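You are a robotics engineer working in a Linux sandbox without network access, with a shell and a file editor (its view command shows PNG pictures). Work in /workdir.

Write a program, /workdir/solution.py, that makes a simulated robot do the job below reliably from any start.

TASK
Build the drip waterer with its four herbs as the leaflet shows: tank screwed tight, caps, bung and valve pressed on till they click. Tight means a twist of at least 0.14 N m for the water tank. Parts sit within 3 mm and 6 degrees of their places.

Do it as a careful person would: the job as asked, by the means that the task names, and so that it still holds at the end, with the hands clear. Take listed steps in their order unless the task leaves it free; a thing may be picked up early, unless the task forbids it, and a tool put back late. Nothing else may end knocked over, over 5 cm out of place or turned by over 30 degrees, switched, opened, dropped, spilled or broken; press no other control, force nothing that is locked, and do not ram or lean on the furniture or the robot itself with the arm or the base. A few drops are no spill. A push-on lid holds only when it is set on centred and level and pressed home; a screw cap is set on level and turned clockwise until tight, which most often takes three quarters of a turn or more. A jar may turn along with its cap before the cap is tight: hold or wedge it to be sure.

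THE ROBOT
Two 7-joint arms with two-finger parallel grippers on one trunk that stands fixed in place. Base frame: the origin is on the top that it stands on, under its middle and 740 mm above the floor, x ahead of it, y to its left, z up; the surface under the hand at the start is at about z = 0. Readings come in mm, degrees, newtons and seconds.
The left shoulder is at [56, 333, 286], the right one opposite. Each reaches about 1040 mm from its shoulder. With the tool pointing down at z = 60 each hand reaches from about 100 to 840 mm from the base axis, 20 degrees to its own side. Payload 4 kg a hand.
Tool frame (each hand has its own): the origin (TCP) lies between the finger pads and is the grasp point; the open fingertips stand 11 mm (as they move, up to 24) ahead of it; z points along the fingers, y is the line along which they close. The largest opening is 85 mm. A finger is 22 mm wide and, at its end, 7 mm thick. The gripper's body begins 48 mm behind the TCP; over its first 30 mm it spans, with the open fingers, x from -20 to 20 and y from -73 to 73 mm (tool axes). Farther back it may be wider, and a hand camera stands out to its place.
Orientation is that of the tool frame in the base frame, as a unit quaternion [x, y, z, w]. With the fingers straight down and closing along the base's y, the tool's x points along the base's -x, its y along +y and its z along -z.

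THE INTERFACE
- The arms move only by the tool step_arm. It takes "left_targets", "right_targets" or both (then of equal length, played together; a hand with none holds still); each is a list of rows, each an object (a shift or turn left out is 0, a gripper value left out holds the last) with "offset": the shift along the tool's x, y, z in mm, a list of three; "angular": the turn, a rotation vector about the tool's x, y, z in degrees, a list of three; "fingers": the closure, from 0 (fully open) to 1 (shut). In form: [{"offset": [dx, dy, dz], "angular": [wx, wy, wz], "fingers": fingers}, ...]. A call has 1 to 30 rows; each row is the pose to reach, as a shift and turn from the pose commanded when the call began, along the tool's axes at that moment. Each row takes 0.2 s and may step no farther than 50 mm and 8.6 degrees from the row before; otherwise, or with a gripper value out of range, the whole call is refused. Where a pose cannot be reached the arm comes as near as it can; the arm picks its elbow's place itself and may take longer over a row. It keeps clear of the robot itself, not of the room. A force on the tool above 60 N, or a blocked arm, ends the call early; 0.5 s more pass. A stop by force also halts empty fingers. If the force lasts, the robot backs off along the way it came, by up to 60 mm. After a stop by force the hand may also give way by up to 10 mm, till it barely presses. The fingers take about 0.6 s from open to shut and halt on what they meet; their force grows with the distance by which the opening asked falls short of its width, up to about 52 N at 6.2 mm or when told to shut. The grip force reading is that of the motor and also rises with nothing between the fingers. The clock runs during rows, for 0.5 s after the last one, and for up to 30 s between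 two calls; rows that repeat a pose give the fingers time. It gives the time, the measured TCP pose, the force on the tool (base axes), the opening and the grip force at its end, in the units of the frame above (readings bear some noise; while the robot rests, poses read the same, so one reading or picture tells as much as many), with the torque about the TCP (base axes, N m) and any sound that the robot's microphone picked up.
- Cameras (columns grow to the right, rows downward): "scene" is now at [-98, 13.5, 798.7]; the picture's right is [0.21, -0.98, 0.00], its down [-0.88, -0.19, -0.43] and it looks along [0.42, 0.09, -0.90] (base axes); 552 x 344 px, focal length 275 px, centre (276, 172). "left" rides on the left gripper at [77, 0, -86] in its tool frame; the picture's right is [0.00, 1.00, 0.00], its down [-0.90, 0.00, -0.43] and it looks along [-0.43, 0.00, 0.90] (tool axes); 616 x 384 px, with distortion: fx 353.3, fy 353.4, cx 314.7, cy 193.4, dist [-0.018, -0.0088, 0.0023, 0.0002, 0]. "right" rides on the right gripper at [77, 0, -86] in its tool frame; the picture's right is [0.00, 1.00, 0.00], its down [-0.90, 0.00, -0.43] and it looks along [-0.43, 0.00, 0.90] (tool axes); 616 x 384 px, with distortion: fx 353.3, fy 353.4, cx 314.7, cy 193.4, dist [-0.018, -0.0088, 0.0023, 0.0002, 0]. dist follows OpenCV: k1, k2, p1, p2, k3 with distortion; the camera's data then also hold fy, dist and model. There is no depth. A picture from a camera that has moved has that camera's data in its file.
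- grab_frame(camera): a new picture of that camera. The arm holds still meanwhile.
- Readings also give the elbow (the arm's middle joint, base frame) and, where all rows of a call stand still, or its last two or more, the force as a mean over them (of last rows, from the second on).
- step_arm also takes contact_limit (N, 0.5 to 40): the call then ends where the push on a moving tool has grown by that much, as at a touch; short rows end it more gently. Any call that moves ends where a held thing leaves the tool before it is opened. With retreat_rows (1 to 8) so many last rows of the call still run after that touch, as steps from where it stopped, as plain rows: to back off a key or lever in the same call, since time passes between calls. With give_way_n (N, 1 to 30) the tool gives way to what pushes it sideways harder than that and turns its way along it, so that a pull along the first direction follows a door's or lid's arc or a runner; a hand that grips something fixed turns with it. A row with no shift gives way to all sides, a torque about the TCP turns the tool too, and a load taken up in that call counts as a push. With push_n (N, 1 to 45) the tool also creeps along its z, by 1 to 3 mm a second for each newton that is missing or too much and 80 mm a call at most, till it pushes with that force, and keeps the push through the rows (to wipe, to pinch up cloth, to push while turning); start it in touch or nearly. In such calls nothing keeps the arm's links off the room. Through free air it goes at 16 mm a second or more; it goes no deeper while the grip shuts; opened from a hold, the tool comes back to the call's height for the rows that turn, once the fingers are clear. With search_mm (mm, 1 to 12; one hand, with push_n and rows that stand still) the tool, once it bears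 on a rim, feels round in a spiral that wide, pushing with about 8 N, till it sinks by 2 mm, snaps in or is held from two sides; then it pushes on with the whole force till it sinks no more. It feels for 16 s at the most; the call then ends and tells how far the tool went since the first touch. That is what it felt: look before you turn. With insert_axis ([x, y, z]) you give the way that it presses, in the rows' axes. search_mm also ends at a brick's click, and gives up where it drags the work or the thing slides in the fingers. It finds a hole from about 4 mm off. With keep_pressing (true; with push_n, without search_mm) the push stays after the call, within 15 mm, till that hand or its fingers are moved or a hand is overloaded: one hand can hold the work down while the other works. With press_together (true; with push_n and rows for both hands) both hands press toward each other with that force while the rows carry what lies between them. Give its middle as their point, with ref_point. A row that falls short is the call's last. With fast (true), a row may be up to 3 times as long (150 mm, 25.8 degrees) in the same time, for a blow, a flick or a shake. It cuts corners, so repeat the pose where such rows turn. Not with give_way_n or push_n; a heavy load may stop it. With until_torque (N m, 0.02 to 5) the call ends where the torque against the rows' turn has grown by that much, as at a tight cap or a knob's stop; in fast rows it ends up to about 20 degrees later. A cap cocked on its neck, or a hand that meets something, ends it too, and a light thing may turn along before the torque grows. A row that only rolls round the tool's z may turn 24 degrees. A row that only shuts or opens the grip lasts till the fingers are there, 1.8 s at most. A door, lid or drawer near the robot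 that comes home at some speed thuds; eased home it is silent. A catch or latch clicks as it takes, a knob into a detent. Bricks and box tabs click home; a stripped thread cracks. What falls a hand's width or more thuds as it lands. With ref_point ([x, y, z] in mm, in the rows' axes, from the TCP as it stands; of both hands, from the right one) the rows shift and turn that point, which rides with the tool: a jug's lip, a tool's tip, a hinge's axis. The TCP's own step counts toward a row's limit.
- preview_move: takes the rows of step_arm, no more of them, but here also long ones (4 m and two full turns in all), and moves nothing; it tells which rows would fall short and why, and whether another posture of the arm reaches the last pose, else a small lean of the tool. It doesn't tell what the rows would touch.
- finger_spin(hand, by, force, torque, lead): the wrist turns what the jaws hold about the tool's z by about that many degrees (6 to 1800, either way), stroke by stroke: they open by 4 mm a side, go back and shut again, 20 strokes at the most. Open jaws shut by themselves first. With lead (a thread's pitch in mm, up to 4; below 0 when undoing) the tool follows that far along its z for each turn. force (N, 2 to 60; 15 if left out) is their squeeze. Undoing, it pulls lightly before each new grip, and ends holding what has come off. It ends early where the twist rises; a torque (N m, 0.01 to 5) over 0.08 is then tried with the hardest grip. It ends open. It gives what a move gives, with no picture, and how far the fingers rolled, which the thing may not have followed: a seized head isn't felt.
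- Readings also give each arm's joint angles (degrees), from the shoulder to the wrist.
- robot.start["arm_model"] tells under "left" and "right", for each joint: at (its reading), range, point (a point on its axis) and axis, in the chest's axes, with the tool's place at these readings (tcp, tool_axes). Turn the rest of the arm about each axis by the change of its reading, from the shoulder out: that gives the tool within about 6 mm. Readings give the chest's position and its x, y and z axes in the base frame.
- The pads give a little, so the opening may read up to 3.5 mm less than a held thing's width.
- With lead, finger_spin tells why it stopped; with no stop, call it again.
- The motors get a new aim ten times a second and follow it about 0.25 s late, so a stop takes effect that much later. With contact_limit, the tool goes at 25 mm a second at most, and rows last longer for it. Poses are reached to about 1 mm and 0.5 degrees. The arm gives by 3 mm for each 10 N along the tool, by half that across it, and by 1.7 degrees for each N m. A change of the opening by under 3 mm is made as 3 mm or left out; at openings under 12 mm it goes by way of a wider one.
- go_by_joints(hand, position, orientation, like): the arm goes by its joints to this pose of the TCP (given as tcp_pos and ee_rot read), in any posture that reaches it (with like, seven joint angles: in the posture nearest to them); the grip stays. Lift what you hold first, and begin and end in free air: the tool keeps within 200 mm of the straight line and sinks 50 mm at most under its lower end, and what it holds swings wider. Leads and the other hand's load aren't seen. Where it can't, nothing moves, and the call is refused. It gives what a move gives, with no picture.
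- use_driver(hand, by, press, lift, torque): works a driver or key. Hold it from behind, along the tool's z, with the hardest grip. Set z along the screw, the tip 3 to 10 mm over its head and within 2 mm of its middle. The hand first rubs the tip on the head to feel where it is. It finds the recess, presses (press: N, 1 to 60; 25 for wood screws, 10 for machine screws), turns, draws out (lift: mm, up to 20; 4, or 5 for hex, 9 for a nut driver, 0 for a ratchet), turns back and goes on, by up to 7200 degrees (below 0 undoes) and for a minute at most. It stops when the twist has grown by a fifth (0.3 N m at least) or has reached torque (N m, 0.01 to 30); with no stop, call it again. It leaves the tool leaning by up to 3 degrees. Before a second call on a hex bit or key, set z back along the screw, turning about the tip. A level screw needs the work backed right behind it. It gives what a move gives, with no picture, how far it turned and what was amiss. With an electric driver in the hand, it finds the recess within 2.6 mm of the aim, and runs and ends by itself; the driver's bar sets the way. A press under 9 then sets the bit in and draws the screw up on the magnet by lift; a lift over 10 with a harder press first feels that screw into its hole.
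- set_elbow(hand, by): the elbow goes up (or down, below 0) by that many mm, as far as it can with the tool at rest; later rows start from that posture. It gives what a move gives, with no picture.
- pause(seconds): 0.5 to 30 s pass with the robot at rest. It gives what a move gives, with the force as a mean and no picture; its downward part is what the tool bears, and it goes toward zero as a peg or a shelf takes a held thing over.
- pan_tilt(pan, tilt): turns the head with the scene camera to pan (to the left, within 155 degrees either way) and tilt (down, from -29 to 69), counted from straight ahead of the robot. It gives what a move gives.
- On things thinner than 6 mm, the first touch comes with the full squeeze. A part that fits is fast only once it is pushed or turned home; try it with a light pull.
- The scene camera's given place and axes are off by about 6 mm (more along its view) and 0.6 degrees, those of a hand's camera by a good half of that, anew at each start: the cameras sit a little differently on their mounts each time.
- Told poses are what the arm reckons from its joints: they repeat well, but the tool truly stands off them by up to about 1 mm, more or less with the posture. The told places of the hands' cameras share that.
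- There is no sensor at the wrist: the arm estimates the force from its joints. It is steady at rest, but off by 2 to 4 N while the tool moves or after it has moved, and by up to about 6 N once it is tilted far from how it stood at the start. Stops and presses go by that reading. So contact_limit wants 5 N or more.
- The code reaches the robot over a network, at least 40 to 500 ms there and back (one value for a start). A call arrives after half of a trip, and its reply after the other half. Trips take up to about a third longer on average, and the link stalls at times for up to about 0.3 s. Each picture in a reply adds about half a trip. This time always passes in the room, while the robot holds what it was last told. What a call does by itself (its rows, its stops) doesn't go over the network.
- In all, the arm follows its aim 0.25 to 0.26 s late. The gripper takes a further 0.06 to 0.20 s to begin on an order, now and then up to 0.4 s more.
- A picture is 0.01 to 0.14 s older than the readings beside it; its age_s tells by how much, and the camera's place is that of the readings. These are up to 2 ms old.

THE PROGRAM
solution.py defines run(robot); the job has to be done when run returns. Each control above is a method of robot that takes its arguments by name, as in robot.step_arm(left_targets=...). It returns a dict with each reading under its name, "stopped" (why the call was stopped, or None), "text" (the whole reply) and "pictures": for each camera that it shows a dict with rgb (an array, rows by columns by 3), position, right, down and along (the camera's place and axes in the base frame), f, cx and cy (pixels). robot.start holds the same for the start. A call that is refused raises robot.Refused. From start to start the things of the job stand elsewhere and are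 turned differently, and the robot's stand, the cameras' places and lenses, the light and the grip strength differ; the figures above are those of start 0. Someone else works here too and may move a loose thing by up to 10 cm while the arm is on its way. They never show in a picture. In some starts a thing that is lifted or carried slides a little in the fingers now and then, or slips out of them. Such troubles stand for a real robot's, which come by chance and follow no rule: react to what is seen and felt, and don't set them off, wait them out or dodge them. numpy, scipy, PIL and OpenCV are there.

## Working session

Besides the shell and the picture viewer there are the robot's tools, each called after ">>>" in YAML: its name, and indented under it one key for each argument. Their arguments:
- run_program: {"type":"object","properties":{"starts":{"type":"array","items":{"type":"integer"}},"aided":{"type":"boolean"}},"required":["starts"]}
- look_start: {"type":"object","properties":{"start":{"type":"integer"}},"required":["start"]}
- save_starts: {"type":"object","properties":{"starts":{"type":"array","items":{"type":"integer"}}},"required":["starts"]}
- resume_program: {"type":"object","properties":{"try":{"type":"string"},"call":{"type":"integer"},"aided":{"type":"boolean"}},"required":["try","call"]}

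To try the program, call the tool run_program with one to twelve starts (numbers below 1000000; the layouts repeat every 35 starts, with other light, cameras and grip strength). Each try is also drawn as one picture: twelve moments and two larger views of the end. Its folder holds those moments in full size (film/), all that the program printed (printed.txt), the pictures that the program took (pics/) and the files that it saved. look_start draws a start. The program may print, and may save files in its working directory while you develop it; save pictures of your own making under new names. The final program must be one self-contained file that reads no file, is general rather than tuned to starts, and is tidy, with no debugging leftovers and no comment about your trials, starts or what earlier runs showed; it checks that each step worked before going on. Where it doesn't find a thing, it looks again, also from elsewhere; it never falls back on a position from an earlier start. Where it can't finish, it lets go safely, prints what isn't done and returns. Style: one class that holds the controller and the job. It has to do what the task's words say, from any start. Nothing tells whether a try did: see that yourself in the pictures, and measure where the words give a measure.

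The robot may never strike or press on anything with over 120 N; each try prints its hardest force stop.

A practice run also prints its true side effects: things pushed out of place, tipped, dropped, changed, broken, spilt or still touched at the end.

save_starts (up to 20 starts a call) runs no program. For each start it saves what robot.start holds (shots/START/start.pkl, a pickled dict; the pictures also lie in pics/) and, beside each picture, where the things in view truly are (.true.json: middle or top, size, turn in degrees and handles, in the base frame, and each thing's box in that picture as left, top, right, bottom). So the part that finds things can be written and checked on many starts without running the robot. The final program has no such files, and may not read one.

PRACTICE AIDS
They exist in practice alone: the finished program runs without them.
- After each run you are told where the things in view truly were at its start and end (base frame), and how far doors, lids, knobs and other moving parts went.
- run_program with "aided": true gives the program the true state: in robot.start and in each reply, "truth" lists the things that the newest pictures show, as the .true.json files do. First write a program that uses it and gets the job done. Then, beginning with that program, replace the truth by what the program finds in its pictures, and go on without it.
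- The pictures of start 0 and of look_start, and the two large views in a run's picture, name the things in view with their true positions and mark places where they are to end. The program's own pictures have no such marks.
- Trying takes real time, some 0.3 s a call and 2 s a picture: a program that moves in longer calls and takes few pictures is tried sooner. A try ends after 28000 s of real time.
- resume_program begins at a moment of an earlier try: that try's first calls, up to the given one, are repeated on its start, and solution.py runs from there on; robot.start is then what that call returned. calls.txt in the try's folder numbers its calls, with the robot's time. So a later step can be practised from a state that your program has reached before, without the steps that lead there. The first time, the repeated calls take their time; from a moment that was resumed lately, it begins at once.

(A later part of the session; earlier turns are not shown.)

View /workdir/tmp/a.png

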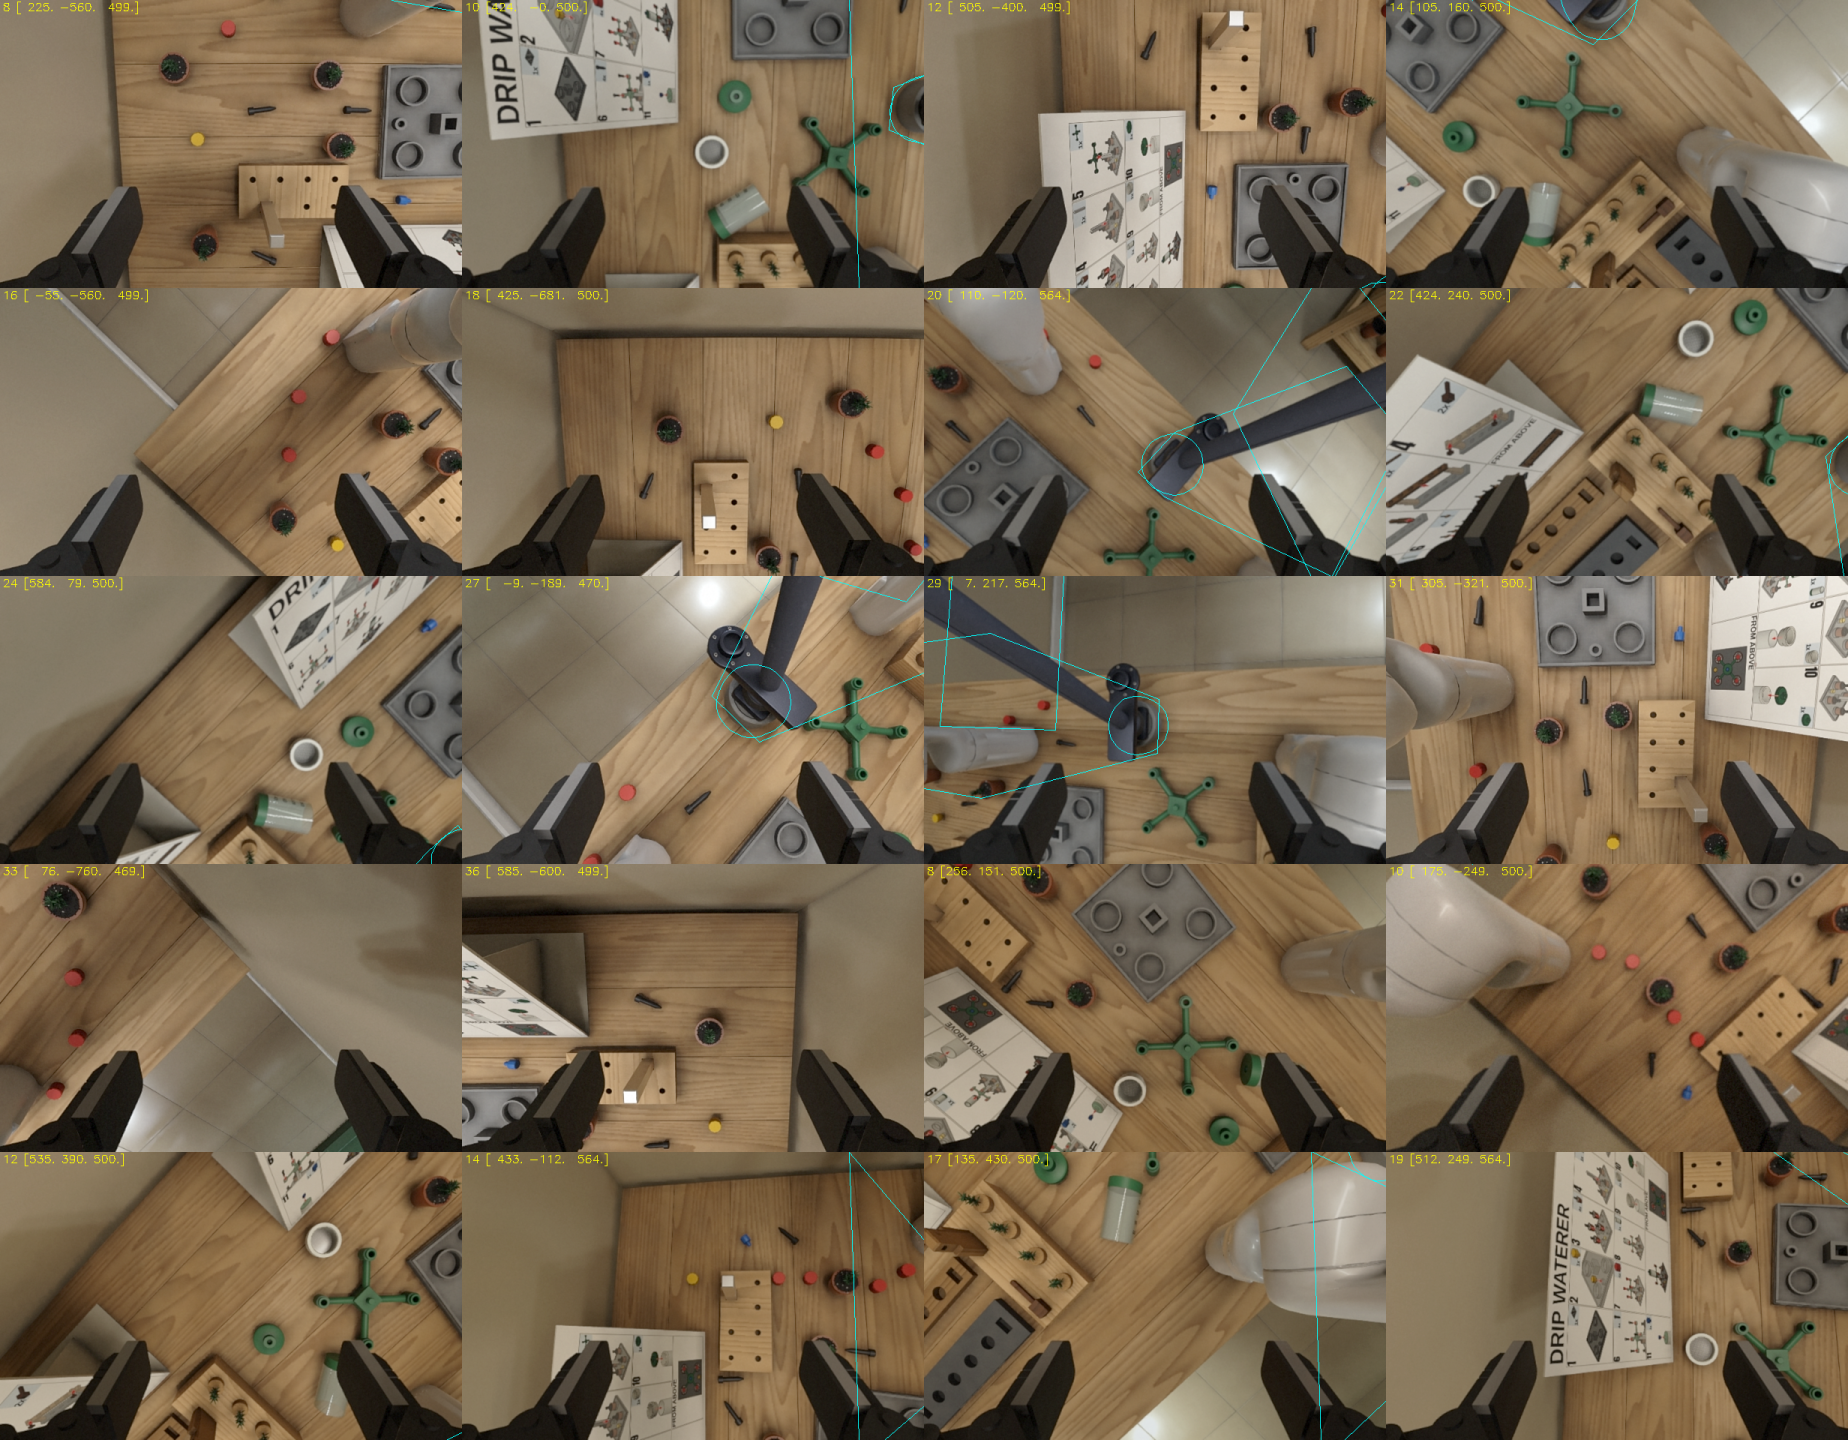

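```bash
cd /workdir; ls; wc -l src/*; cat build.py; cat src/a_geom.py src/b_kit.py
```

```text
__pycache__
build.py
dev.py
dims.py
exp1.py
kin.py
lib0.py
m_base.py
main.py
mock.py
mont.py
pg.py
pics
rec.py
runs
shots
solution.py
src
start0
t1.py
t2.py
t3.py
t4.py
t5.py
t6.py
t_room.py
tmp
tr.py
vt.py
  172 src/a_geom.py
   86 src/b_kit.py
  155 src/c_see.py
  300 src/d_arm.py
  103 src/e_look.py
  816 total
import glob
open('/workdir/main.py','w').write(''.join(open(f).read() for f in sorted(glob.glob('/workdir/src/*.py'))))
"""Builds the drip waterer in the order of its leaflet.

The head camera finds the bench; the hand cameras find every part by its colour and
measure it by fitting its outline.  Each part is then picked, measured again in the
fingers, set into its seat and checked.  Units: mm, degrees, newtons; poses are 4 x 4.
"""
import itertools
from types import SimpleNamespace as Record

import cv2
import numpy as np
from scipy.sparse.csgraph import dijkstra
from scipy.spatial.distance import cdist
from scipy.spatial.transform import Rotation

HANDS = ("right", "left")
UP = np.array([0.0, 0.0, 1.0])


# ---------------------------------------------------------------------------- geometry

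def shift(x=0.0, y=0.0, z=0.0):
    pose = np.eye(4)
    pose[:3, 3] = x, y, z
    return pose


def twist(step):
    """The pose of a shift followed by a rotation vector."""
    pose = shift(*step[:3])
    pose[:3, :3] = cv2.Rodrigues(np.radians(step[3:6]))[0]
    return pose


def turn(x=0.0, y=0.0, z=0.0):
    return twist([0.0, 0.0, 0.0, x, y, z])


def untwist(pose):
    return np.r_[pose[:3, 3], Rotation.from_matrix(pose[:3, :3]).as_rotvec(degrees=True)]


def inverse(pose):
    return np.linalg.inv(pose)


def apply(pose, points):
    return points @ np.swapaxes(pose[..., :3, :3], -1, -2) + pose[..., None, :3, 3]


def unit(vectors):
    return vectors / (np.linalg.norm(vectors, axis=-1, keepdims=True) + 1e-9)


def angle(a, b):
    return np.degrees(np.arccos(np.clip((unit(a) * unit(b)).sum(-1), -1, 1)))


def pointing(yaw, tilt):
    """A tool that points down; a positive tilt brings its camera to the low side."""
    return turn(z=yaw) @ turn(y=180.0 - tilt)


def grid(*axes):
    return np.stack(np.meshgrid(*axes, indexing="ij"), -1).reshape(-1, len(axes))


def circle(radius, z, sides):
    """A polygon whose sides touch the circle; with four sides, a square."""
    angles = (np.arange(sides) + 0.5) * 2 * np.pi / sides
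    corner = radius / np.cos(np.pi / sides)
    return np.c_[corner * np.cos(angles), corner * np.sin(angles), np.full(sides, z)]


def box(low, high, colour=None, at=np.eye(4)):
    low, high = np.array(low, float), np.array(high, float)
    return Record(colour=colour, points=apply(at, grid(*zip(low, high))), rounding=0.0,
                  frame=at @ shift(*(low + high) / 2), half=np.abs(high - low) / 2)


def lathe(profile, colour=None, at=np.eye(4), sides=32):
    """A convex turned piece from its (height, radius) profile."""
    heights, radii = np.array(profile, float).T
    points = np.vstack([circle(radius, z, sides) for z, radius in profile])
    return Record(colour=colour, points=apply(at, points), rounding=radii.max(),
                  frame=at @ shift(z=(heights[0] + heights[-1]) / 2),
                  half=np.array([radii.max(), radii.max(), np.ptp(heights) / 2]))


def rim(radius, z, colour, at=np.eye(4), sides=24, hole=False):
    """An edge on a level face, which shows more of the colour than the hole or ground beside it."""
    points = apply(at, circle(radius, z, sides))[::-1 if hole else 1]
    return Record(colour=colour, start=points, end=np.roll(points, -1, 0), normal=at[:3, 2])


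def gather(placed):
    """Packs (pose, piece) pairs into arrays for distance and sight tests."""
    return Record(into=inverse(np.array([pose @ piece.frame for pose, piece in placed])),
                  half=np.array([piece.half for _, piece in placed]),
                  rounding=np.array([piece.rounding for _, piece in placed]))


def gaps(centres, radii, solids):
    """For each set of balls (first axis) and each solid, the room between them."""
    into = solids.into[:, :3].astype(np.float32)
    flat = centres.reshape(-1, 3).astype(np.float32)
    core = (solids.half - solids.rounding[:, None] * [1, 1, 0]).astype(np.float32)
    x, y, z = (np.maximum(np.abs(flat @ into[:, k, :3].T + into[:, k, 3]) - core[:, k], 0) for k in range(3))
    side = np.maximum(np.sqrt(x * x + y * y) - solids.rounding.astype(np.float32), 0)
    apart = np.sqrt(side * side + z * z).reshape(len(centres), len(radii), len(into))
    return (apart - radii[:, None].astype(np.float32)).min(1)


def hidden(eye, points, solids, pad=0.0):
    """Which points lie behind or inside a solid, seen from the eye."""
    start = apply(solids.into, eye[None])
    way = apply(solids.into, points) - start + 1e-9
    half = solids.half[:, None] + pad
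    a, b = (-half - start) / way, (half - start) / way
    enter, leave = np.minimum(a, b).max(2), np.maximum(a, b).min(2)
    crossed = (enter < leave) & (enter < 1) & (enter > 0)
    along = -(start[..., :2] * way[..., :2]).sum(2) / (way[..., :2] ** 2).sum(2)
    nearest = start[..., :2] + np.clip(along, enter, np.minimum(leave, 1))[..., None] * way[..., :2]
    radius = np.where(solids.rounding > 0, solids.rounding + pad, np.inf)[:, None]
    return (crossed & (np.linalg.norm(nearest, axis=2) < radius)).any(0)


def balls(pieces, largest=60.0):
    """Balls that fill the pieces, as centres and radii."""
    centres, radii = [], []
    for piece in pieces:
        radius = min(piece.half.min(), largest)
        axes = [np.linspace(-room, room, int(np.ceil(room / radius - 0.1)) + 1) for room in piece.half - radius]
        inner = grid(*axes)
        if piece.rounding:
            out = np.linalg.norm(inner[:, :2], axis=1, keepdims=True) + 1e-9
            inner[:, :2] *= np.minimum(1, (piece.rounding - radius) / out)
        centres.append(apply(piece.frame, inner))
        radii.append(np.full(len(inner), radius + 0.25 * max(radius - 4, 0) * (not piece.rounding)))
    return np.vstack(centres), np.concatenate(radii)


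def zyz(rotations):
    """Both sets of Euler angles of the rotations."""
    first = np.stack([np.arctan2(rotations[:, 1, 2], rotations[:, 0, 2]),
                      np.arccos(np.clip(rotations[:, 2, 2], -1, 1)),
                      np.arctan2(rotations[:, 2, 1], -rotations[:, 2, 0])], 1)
    return first, first * [1, -1, 1] + [np.pi, 0, np.pi]


# ------------------------------------------------------------------------ the gripper

CAMERA = shift(77, 0, -86) @ turn(y=-25.5) @ turn(z=90)
PAD_HALF = 11.0


def fingertip(opening):
    """How far the fingertips stand ahead of the TCP."""
    return -32.85 + np.sqrt(57.15 ** 2 - (opening / 2 - 5.3) ** 2)


def fingers(opening):
    tip, inner = fingertip(opening), opening / 2
    return [box([-wide, side * (inner + near), tip - back], [wide, side * (inner + far), tip - front])
            for side in (1, -1)
            for wide, near, far, back, front in ((PAD_HALF, 0, 7, 38, 0), (8, 7, 14, 40, 6), (14, 2, 33, 54, 36))
            ] + [box([-19, side * (inner - 5), -60], [19, side * min(inner + 42, 73), tip - 48]) for side in (1, -1)]


HAND_BODY = [box([-20, -73, -100], [20, 73, -50]), lathe([(-170, 42), (-80, 42)]),
             lathe([(-330, 50), (-150, 50)]), box([30, -17, -118], [100, 17, -80]),
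             box([-58, -17, -121], [-26, 17, -81]), box([30, -47, -169], [74, 47, -137])]


# ---------------------------------------------------------------------------- the kit

CORNERS = [shift(58 * x, 58 * y) for x, y in ((1, 1), (1, -1), (-1, -1), (-1, 1))]
DRAIN = shift(x=-78)
UNDERSIDE = turn(x=180)
RACK_HOLES = [shift(-23.5, y) for y in (-72, -23.5, 25, 73.5)] + [shift(26.5, y) for y in (25, 73.5)]
POST_IN_RACK = shift(26.5, -47, 4)


def shape(pieces, rims=(), count=0, rests=(0,), square=False, band=None, width=0.0, squeeze=6.0, reach=-99.0):
    """A kind of thing.  rests: the tilts at which it can lie; band and width: where it is
    held; reach: the lowest height on it that the fingers may cover when it is let go."""
    return Record(pieces=pieces, rims=list(rims), count=count, rests=rests, square=square, band=band,
                  width=width, squeeze=squeeze, reach=reach, points=np.vstack([p.points for p in pieces]))


SHAPES = {
    "base": shape(
        [box([-103, -103, 0], [103, 103, 16]), box([-18, -18, 16], [18, 18, 44]),
         lathe([(16, 11), (28.5, 11)], at=DRAIN)]
        + [lathe([(16, 26.5), (30.5, 26.5)], at=at) for at in CORNERS]
        + [box([97, -104, 10], [104, 104, 20.5], at=turn(z=a)) for a in (0, 90, 180, 270)],
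        [rim(10.2, 44, "light", sides=4, hole=True), rim(17.85, 44, "light", sides=4),
         rim(5.9, 28.5, "light", DRAIN, 12, hole=True), rim(11.05, 28.5, "light", DRAIN, 12),
         rim(98.2, 20.5, "light", sides=4, hole=True)]
        + [rim(23.2, 30.5, "light", at, hole=True) for at in CORNERS]
        + [rim(26.5, 30.5, "light", at) for at in CORNERS]),
    "bung": shape(
        [lathe([(10, 12.2), (25, 12.2)], "yellow"), lathe([(0, 3.6), (2, 4.8), (10, 4.8)], "yellow")],
        count=1, rests=(0, 90, 180), band=(10, 25), width=24.4, squeeze=9, reach=11.5),
    "herb": shape(
        [lathe([(38.5, 25), (46, 25)], "clay"), lathe([(0, 18), (38.5, 22.5)], "clay"),
         lathe([(46, 14), (70, 14), (83, 5)])],
        [rim(21.5, 46, "clay", hole=True)],
        count=4, rests=(0, 80), band=(38.5, 46), width=50, squeeze=4, reach=18),
    "post": shape(
        [box([-10, -10, 0], [10, 10, 150], "metal")], [rim(10, 150, "grey", sides=4)],
        count=1, rests=(90,), square=True, band=(115, 150), width=20, squeeze=9, reach=90),
    "cross": shape(
        [box([-18.8, -18.8, 0], [18.8, 18.8, 29.7], "green"), lathe([(30, 5.2), (42, 5.2)], "green")]
        + [lathe([(24, 6.3), (72, 6.3)], "green", turn(z=a) @ shift(z=19) @ turn(y=90)) for a in (45, 135, 225, 315)]
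        + [lathe([(7.3, 11.5), (30.8, 11.5)], "green", at) for at in CORNERS]
        + [lathe([(30.8, 9), (35.7, 9)], "green", at) for at in CORNERS],
        [rim(5.7, 35.7, "light", at, 12, hole=True) for at in CORNERS],
        count=1, rests=(0, 180), square=True, band=(8, 30), width=38.4, squeeze=9, reach=14),
    "dripper": shape(
        [lathe([(42, 7.3), (52, 7.3)], "black"), lathe([(0, 1.5), (11, 4.9), (42, 4.9)], "black")],
        count=4, rests=(86, 180), band=(42, 52), width=14.6, squeeze=6, reach=28),
    "cap": shape(
        [lathe([(0, 12.5), (20, 12.5)], "red")], [rim(9.5, 0, "light", UNDERSIDE, hole=True)],
        count=4, rests=(0, 90, 180), band=(0, 20), width=25, squeeze=9, reach=0),
    "tank": shape(
        [lathe([(0, 29.5), (17.5, 29.5)], "green"), lathe([(17.5, 29), (100, 29)], "grey")],
        count=1, rests=(90, 0, 180), band=(45, 100), width=59, squeeze=6, reach=40),
    "strainer": shape(
        [lathe([(16, 29.5), (31, 29.5)], "white"), lathe([(0, 25), (2, 26.5), (16, 26.5)], "white")],
        [rim(23.5, 31, "light", hole=True)],
        count=1, rests=(0, 90, 180), band=(16, 31), width=59, squeeze=5, reach=17.5),
    "lid": shape(
        [lathe([(6, 29.5), (16, 29.5), (18, 11)], "green"), lathe([(0, 22.5), (6, 22.5)], "green"),
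         lathe([(16, 10.7), (30, 10.7)], "green")],
        [rim(4.8, 30, "light", sides=12, hole=True)],
        count=1, rests=(0, 180, 90), band=(18, 30), width=21.4, squeeze=7, reach=19),
    "valve": shape(
        [lathe([(10, 9), (25, 9)], "blue"), lathe([(0, 3), (2, 4), (10, 4)], "blue")],
        count=1, rests=(90, 0, 180), band=(10, 25), width=18, squeeze=9, reach=8),
    "rack": shape(
        [box([-49, -97, 0], [49, 97, 30])], [rim(5.5, 30, "light", at, 12, hole=True) for at in RACK_HOLES]),
    "leaflet": shape(
        [box([-2, -213, 0], [14, 213, 318], at=turn(y=22)),
         box([-14, -213, 0], [2, 213, 305], at=shift(x=192) @ turn(y=-14)),
         box([60, -213, 0], [150, 213, 150])]),
    "bench": shape(
        [box([-800, -20, -100], [20, 2500, -2]), box([10, -100, -100], [200, 2500, 1500]),
         box([-1500, -200, -100], [200, -10, 1500]), box([-560, 1025, 0], [-285, 2500, 85]),
         box([-560, 1095, 0], [-285, 2500, 170]), box([-285, 1105, 0], [0, 2500, 320])],
        [Record(colour="wood", start=grid([0], range(0, 1000, 100), [0]), end=grid([0], range(100, 1100, 100), [0]),
                normal=UP),
         Record(colour="wood", start=grid(range(-700, 0, 100), [0], [0]), end=grid(range(-600, 100, 100), [0], [0]),
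                normal=UP)]),
    "unseen": shape([box([-830, 0, 0], [0, 2500, 200]), box([-260, 330, 0], [0, 2500, 320])]),
}
BAY = np.array([[-790, 10], [-10, 1090]])
MAST = [lathe([(0, 62), (40, 62)]), box([-60, -40, 0], [60, 40, 420]), box([-190, -70, 380], [10, 70, 900])]
```

```bash
cd /workdir; cat src/c_see.py src/e_look.py
```

```text
# ---------------------------------------------------------------------------- pictures

WOOD = np.array([0.30, 0.0, -0.46])
CHANNELS = {"light": (0.33, 0.34, 0.33), "black": (-0.5, -0.4, -0.1), "white": (0, 0, 1), "grey": (-1, 0, 1),
            "red": (1, -1, 0), "clay": (1.5, -1.5, 0), "yellow": (0, 1, -1), "blue": (-1, 0, 1),
            "green": (-1, 1, 0), "metal": (1.5, 0, -1.5), "wood": (1.5, 0, -1.5)}


def project(view, points, camera=None):
    """Pixels of the points; those behind or far beside the camera land outside the picture."""
    local = apply(inverse(view.camera if camera is None else camera), points)
    x, y = np.clip(local[:, :2] / np.maximum(local[:, 2:], 5.0), -2, 2).T
    k1, k2, p1, p2 = view.distortion[:4]
    r2 = x * x + y * y
    gain = 1 + k1 * r2 + k2 * r2 * r2
    return np.c_[x * gain + 2 * p1 * x * y + p2 * (r2 + 2 * x * x),
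                 y * gain + 2 * p2 * x * y + p1 * (r2 + 2 * y * y)] * view.focal + view.centre


def ground(view, pixels, z):
    """Where the pixels' rays meet the level z."""
    flat = (np.array(pixels, float).reshape(-1, 1, 2) - view.centre) / view.focal
    flat = cv2.undistortPoints(flat, np.eye(3), view.distortion)[:, 0]
    rays = np.c_[flat, np.ones(len(flat))] @ view.camera[:3, :3].T
    eye = view.camera[:3, 3]
    return eye + rays * (z - eye[2]) / np.minimum(rays[:, 2:], -0.05)


def framed(view, pixels, border=4):
    return np.all((pixels > border) & (pixels < np.array(view.rgb.shape[1::-1]) - 1 - border), axis=1)


def sample(image, pixels):
    pixels = pixels.astype(np.float32)
    return cv2.remap(image, pixels[..., 0], pixels[..., 1], cv2.INTER_LINEAR, borderMode=cv2.BORDER_REPLICATE)


def outline(view, kind, pose, solids):
    """Points (in its own frame) on a thing's visible edges, their outward directions and colour channels."""
    form, eye = SHAPES[kind], view.camera[:3, 3]
    hulls, edges = [], []
    for piece in form.pieces:
        pixels = project(view, apply(pose, piece.points))
        order = cv2.convexHull(pixels.astype(np.float32), returnPoints=False)[::-1, 0]
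        hulls.append(pixels[order])
        if piece.colour:
            edges.append((piece.points[order], piece.points[np.roll(order, -1)], piece.colour, len(hulls) - 1))
    for edge in form.rims:
        if angle(pose[:3, :3] @ edge.normal, eye - apply(pose, edge.start)[0]) < 68:
            edges.append((edge.start, edge.end, edge.colour, -1))
    if not edges:
        return np.zeros((3, 0, 3))
    start, end = (np.vstack([edge[k] for edge in edges]) for k in (0, 1))
    channels = np.vstack([np.tile(CHANNELS[edge[2]], (len(edge[0]), 1)) for edge in edges])
    owner = np.concatenate([np.full(len(edge[0]), edge[3]) for edge in edges])
    lengths = np.linalg.norm(project(view, apply(pose, end)) - project(view, apply(pose, start)), axis=1)
    counts = np.clip(np.diff(np.r_[0, np.cumsum(lengths / 3).round()]), 0, 24).astype(int)
    index = np.repeat(np.arange(len(counts)), counts)
    share = (np.concatenate([np.arange(n) for n in counts]) + 0.5) / counts[index]
    points = start[index] + share[:, None] * (end - start)[index]
    placed = apply(pose, points)
    pixels = project(view, placed)
    along = unit(project(view, apply(pose, points + 0.01 * (end - start)[index])) - pixels)
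    keep = framed(view, pixels) & ~hidden(eye, placed, solids, pad=1.5)
    for number, hull in enumerate(hulls):
        sides = unit(np.roll(hull, -1, 0) - hull)
        depth = (pixels[:, None] - hull)[..., 0] * sides[:, 1] - (pixels[:, None] - hull)[..., 1] * sides[:, 0]
        keep &= (depth.min(1) < -1.5) | np.isin(owner[index], (number, -1))
    on_rim = keep & (owner[index] < 0)
    keep[on_rim] = ~hidden(eye, placed[on_rim] + unit(eye - placed[on_rim]), gather([(pose, p) for p in form.pieces]))
    return points[keep], np.c_[-along[:, 1], along[:, 0]][keep], channels[index][keep]


def edge_offsets(view, pixels, outward, channels, reach):
    """How far out along each direction the picture's edge lies, and how clear it is."""
    steps = np.arange(-np.ceil(reach) - 1, np.ceil(reach) + 1.1, 0.5)
    values = (sample(view.logs, pixels[:, None] + steps[:, None] * outward[:, None]) * channels[:, None]).sum(2)
    drop = values[:, :-4] - values[:, 4:]
    best = np.argmax(np.minimum(drop, 0.3 * drop + 0.2) * np.exp(-0.5 * (steps[2:-2] / reach) ** 2), axis=1)
    offsets, across = steps[2:-2][best], np.linspace(-2, 2, 9)
    for _ in range(2):
        colours = sample(view.rgb, pixels[:, None] + (offsets[:, None] + across)[..., None] * outward[:, None])
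        change = colours[:, :1] - colours[:, -1:]
        inside = ((colours - colours[:, -1:]) * change).sum(2) / ((change ** 2).sum(2) + 1e-6)
        offsets = offsets + np.clip(0.5 * np.clip(inside, 0, 1).sum(1) - 2.25, -0.8, 0.8)
    return offsets, np.clip(drop[np.arange(len(best)), best] / 0.1 - 0.5, 0, 1)


def align(sights, kind, pose, spread, frame=None, reach=3.0, mount_spread=np.zeros(6)):
    """Fits a thing's pose, and if asked the camera's mount, to the edges in (view, solids) pairs.

    spread: how far the pose may be off, along and about the axes of frame (by default level
    axes at the thing's middle); reach: how many mm to look for the edges.  The result's
    support is the share of the visible outline that the pictures confirm.
    """
    if frame is None:
        frame = shift(*middle(kind, pose))
    spread, state = np.r_[spread, mount_spread].astype(float), np.zeros(12)
    free = np.flatnonzero(spread)
    local = inverse(frame) @ pose

    def pixels_at(values, view, points):
        return project(view, apply(frame @ twist(values[:6]) @ local, points), view.camera @ twist(values[6:]))

    first = sights[0][0]
    reach = max(2.5, reach * first.focal[0] / np.linalg.norm(frame[:3, 3] - first.camera[:3, 3]))
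    for span in np.r_[np.geomspace(reach, 2, 2 + int(np.log2(reach))), 1.5]:
        errors, slopes, clear = [np.zeros(0)], [np.zeros((0, len(free)))], [np.zeros(0)]
        for view, solids in sights:
            moved = Record(**{**vars(view), "camera": view.camera @ twist(state[6:])})
            points, outward, channels = outline(moved, kind, frame @ twist(state[:6]) @ local, solids)
            if len(points):
                pixels = pixels_at(state, view, points)
                offsets, weights = edge_offsets(view, pixels, outward, channels, span)
                moves = [pixels_at(state + 0.01 * np.eye(12)[k], view, points) - pixels for k in free]
                slopes.append((np.array(moves) * outward).sum(2).T / 0.01)
                errors.append(offsets)
                clear.append(weights)
        errors, slopes, clear = np.concatenate(errors), np.vstack(slopes), np.concatenate(clear)
        left = errors
        for scale in np.array([4, 2, 1, 1]) * max(0.6, span / 5):
            weights = clear / (1 + (left / scale) ** 2) * min(1, 50 * len(sights) / (len(errors) + 1)) / 0.4 ** 2
            normal = slopes.T @ (slopes * weights[:, None]) + np.diag(spread[free] ** -2)
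            step = np.linalg.solve(normal, slopes.T @ (errors * weights) - state[free] / spread[free] ** 2)
            left = errors - slopes @ step
        state[free] += step
    return Record(pose=frame @ twist(state[:6]) @ local, mount=twist(state[6:]), change=state[:6], count=len(left),
                  support=((np.abs(left) < 1.2) & (clear > 0.4)).sum() / max(len(left), 12))


def middle(kind, pose):
    return apply(pose, SHAPES[kind].points.max(0)[None] * UP / 2)[0]


def resting(kind, tilt, heading, x, y, level=0.0):
    """The pose of a thing that lies with its middle over (x, y)."""
    pose = turn(z=heading) @ turn(y=tilt)
    pose[:3, 3] = (np.array([x, y, 0.0]) - middle(kind, pose)) * [1, 1, 0]
    return shift(z=level - apply(pose, SHAPES[kind].points)[:, 2].min()) @ pose


def open_pixels(view, solids):
    """Which pixels look at the bench top with no solid between."""
    rows, columns = view.rgb.shape[:2]
    pixels = grid(range(2, rows, 4), range(2, columns, 4))[:, ::-1]
    free = ~hidden(view.camera[:3, 3], ground(view, pixels, 2.0), solids, pad=3.0)
    return cv2.resize(free.reshape(rows // 4, -1).astype(np.uint8), (columns, rows)) > 0


def from_above(view, image, xs, ys, z):
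    """An image laid on the level z; what the picture doesn't show is 0."""
    pixels = project(view, grid(xs, ys, [z]))
    return sample(image, pixels.reshape(len(xs), len(ys), 2)) * framed(view, pixels, 1).reshape(len(xs), len(ys))

    # ---------------------------------------------------------------------- looking

    def one(self, kind):
        return next((thing for thing in self.things if thing.kind == kind), None)

    def add(self, kind, pose, state):
        self.things.append(Record(kind=kind, pose=pose, state=state, parent=None, range=1000.0))
        return self.things[-1]

    def forget(self, thing):
        self.things = [kept for kept in self.things if kept is not thing]

    def picture(self, arm=None):
        """A new picture from a hand's camera, or else from the head's."""
        name = arm.hand if arm else "scene"
        shot = self.robot.grab_frame(camera=name)["pictures"][name]
        camera = shift(*shot["position"])
        camera[:3, :3] = Rotation.from_matrix(np.c_[shot["right"], shot["down"], shot["along"]]).as_matrix()
        rgb = cv2.GaussianBlur(shot["rgb"].astype(np.float32), (0, 0), 0.6)
        return Record(arm=arm, camera=camera @ arm.mount if arm else camera, rgb=rgb, logs=np.log(rgb + 8),
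                      focal=np.array([shot["f"], shot.get("fy", shot["f"])]), centre=np.array([shot["cx"], shot["cy"]]),
                      distortion=np.array(shot.get("dist", np.zeros(5)), float))

    def find_bench(self):
        """Finds the bench's far right corner, where the wood ends against the walls."""
        pitch, depth = 5, 800
        xs, ys = np.arange(-450, 1100, pitch), np.arange(-1500, 600, pitch)
        close = (np.abs(xs - 200) < 250)[:, None] & (np.abs(ys) < 420)
        wood = np.zeros((len(xs), len(ys)))
        pan = self.readings["head pan, tilt"][0]
        for aim in (pan - 35, pan):
            self.command("pan_tilt", pan=aim, tilt=62)
            view = self.picture()
            shown = from_above(view, open_pixels(view, self.solids(seeing=True)).astype(np.float32), xs, ys, 0) > 0.9
            warmth = from_above(view, view.logs[..., 0] - view.logs[..., 1], xs, ys, 0)
            usual = np.percentile(warmth[shown & close], 60) if (shown & close).any() else WOOD[0]
            wood += shown * np.clip(warmth - usual + 0.055, -0.04, 0.04)
        total = np.cumsum(np.cumsum(wood[:, ::-1], 1)[:, ::-1], 0)
        inside = total[depth // pitch:] - total[:-depth // pitch]
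        row, column = np.unravel_index(np.argmax(inside), inside.shape)
        self.add("bench", shift(xs[row] + depth, ys[column]), "fixed")

    def viewpoints(self, arm, target, distances, leans=(0, 20, 38)):
        """Tool poses from which the arm's camera shows the target well, and postures for them."""
        cameras = [shift(*target) @ turn(z=bearing) @ turn(y=lean) @ shift(z=distance) @ turn(z=yaw - bearing)
                   @ turn(x=180) @ turn(x=-8) for distance in distances for lean in leans
                   for bearing in (range(0, 360, 60) if lean else [0]) for yaw in range(0, 360, 45)]
        tools = np.array(cameras) @ inverse(CAMERA)
        hand, solids = self.hand_balls(self.opening(arm)), self.solids(arm)
        eyes = np.array(cameras)[:, :3, 3]
        sight = gaps(target + np.linspace(0.12, 1, 14)[:, None] * (eyes - target)[:, None], np.zeros(14),
                     self.solids(arm, without=[thing for thing in self.things if thing.state == "unseen"]))
        keep = (sight.min(1) > 8) & (tools[:, 2, 2] < -0.5) & (tools[:, 0, 3] > -40)
        found = self.options(arm, tools[keep], tools[keep], (hand, hand), solids, near=15)
        if found:
            found.tools = tools[keep][found.index]
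            found.cost += angle(eyes[keep] - target, UP)[found.index] / 8
            found.cost += self.duration(self.joints(arm), found.joints)[0]
        return found

    def look_at(self, target, distances, arms=None, avoid=()):
        """Takes a picture of a point with the arm that gets there soonest, not from the tool poses to avoid."""
        choices = []
        for arm in arms or self.arms.values():
            found = self.viewpoints(arm, np.array(target, float), distances)
            if found:
                for tool in avoid:
                    found.cost += 0.25 * np.maximum(0, 100 - angle(found.tools[:, :3, 1], tool[:3, 1]))
                choices.append((arm, found))
        for arm, found in sorted(choices, key=lambda choice: choice[1].cost.min()):
            if self.travel(arm, found.joints, found.cost) is not None:
                return self.picture(arm)
        return None

    def sweep(self, cells, distances, radius=220):
        """Yields pictures until every cell of the bench top has been in one, or can't be seen."""
        while len(cells):
            crowd = (cdist(cells, cells) < radius).sum(1)
            target = cells[np.argmax(crowd)]
            view = self.look_at(target, distances)
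            done = np.linalg.norm(cells - target, axis=1) < 45
            if view:
                eye, solids = view.camera[:3, 3], self.solids(view.arm, self.of_state("unseen", "loose"), seeing=True)
                done |= (framed(view, project(view, cells), 22) & ~hidden(eye, cells + 20 * UP, solids, pad=12)
                         & (angle(eye - cells, UP) < 50))
                yield view
            cells = cells[~done]

    def of_state(self, *states):
        return [thing for thing in self.things if thing.state in states]

    def bay_cells(self, pitch=40):
        """Points all over the free bench top between the right wall and the neighbouring kit."""
        cells = grid(*(np.arange(low + pitch / 2, high, pitch) for low, high in BAY.T), [0.0])
        cells = apply(self.one("bench").pose, cells)
        solids = self.solids(without=self.of_state("unseen", "loose"), parked=False)
        return cells[gaps(cells[:, None] + 22 * UP, np.zeros(1), solids).min(1) > 15]

    def rise(self, arm, height):
        tool = self.tool(arm)
        if tool[2, 3] < height:
            self.glide(arm, shift(z=height - tool[2, 3]) @ tool)
```

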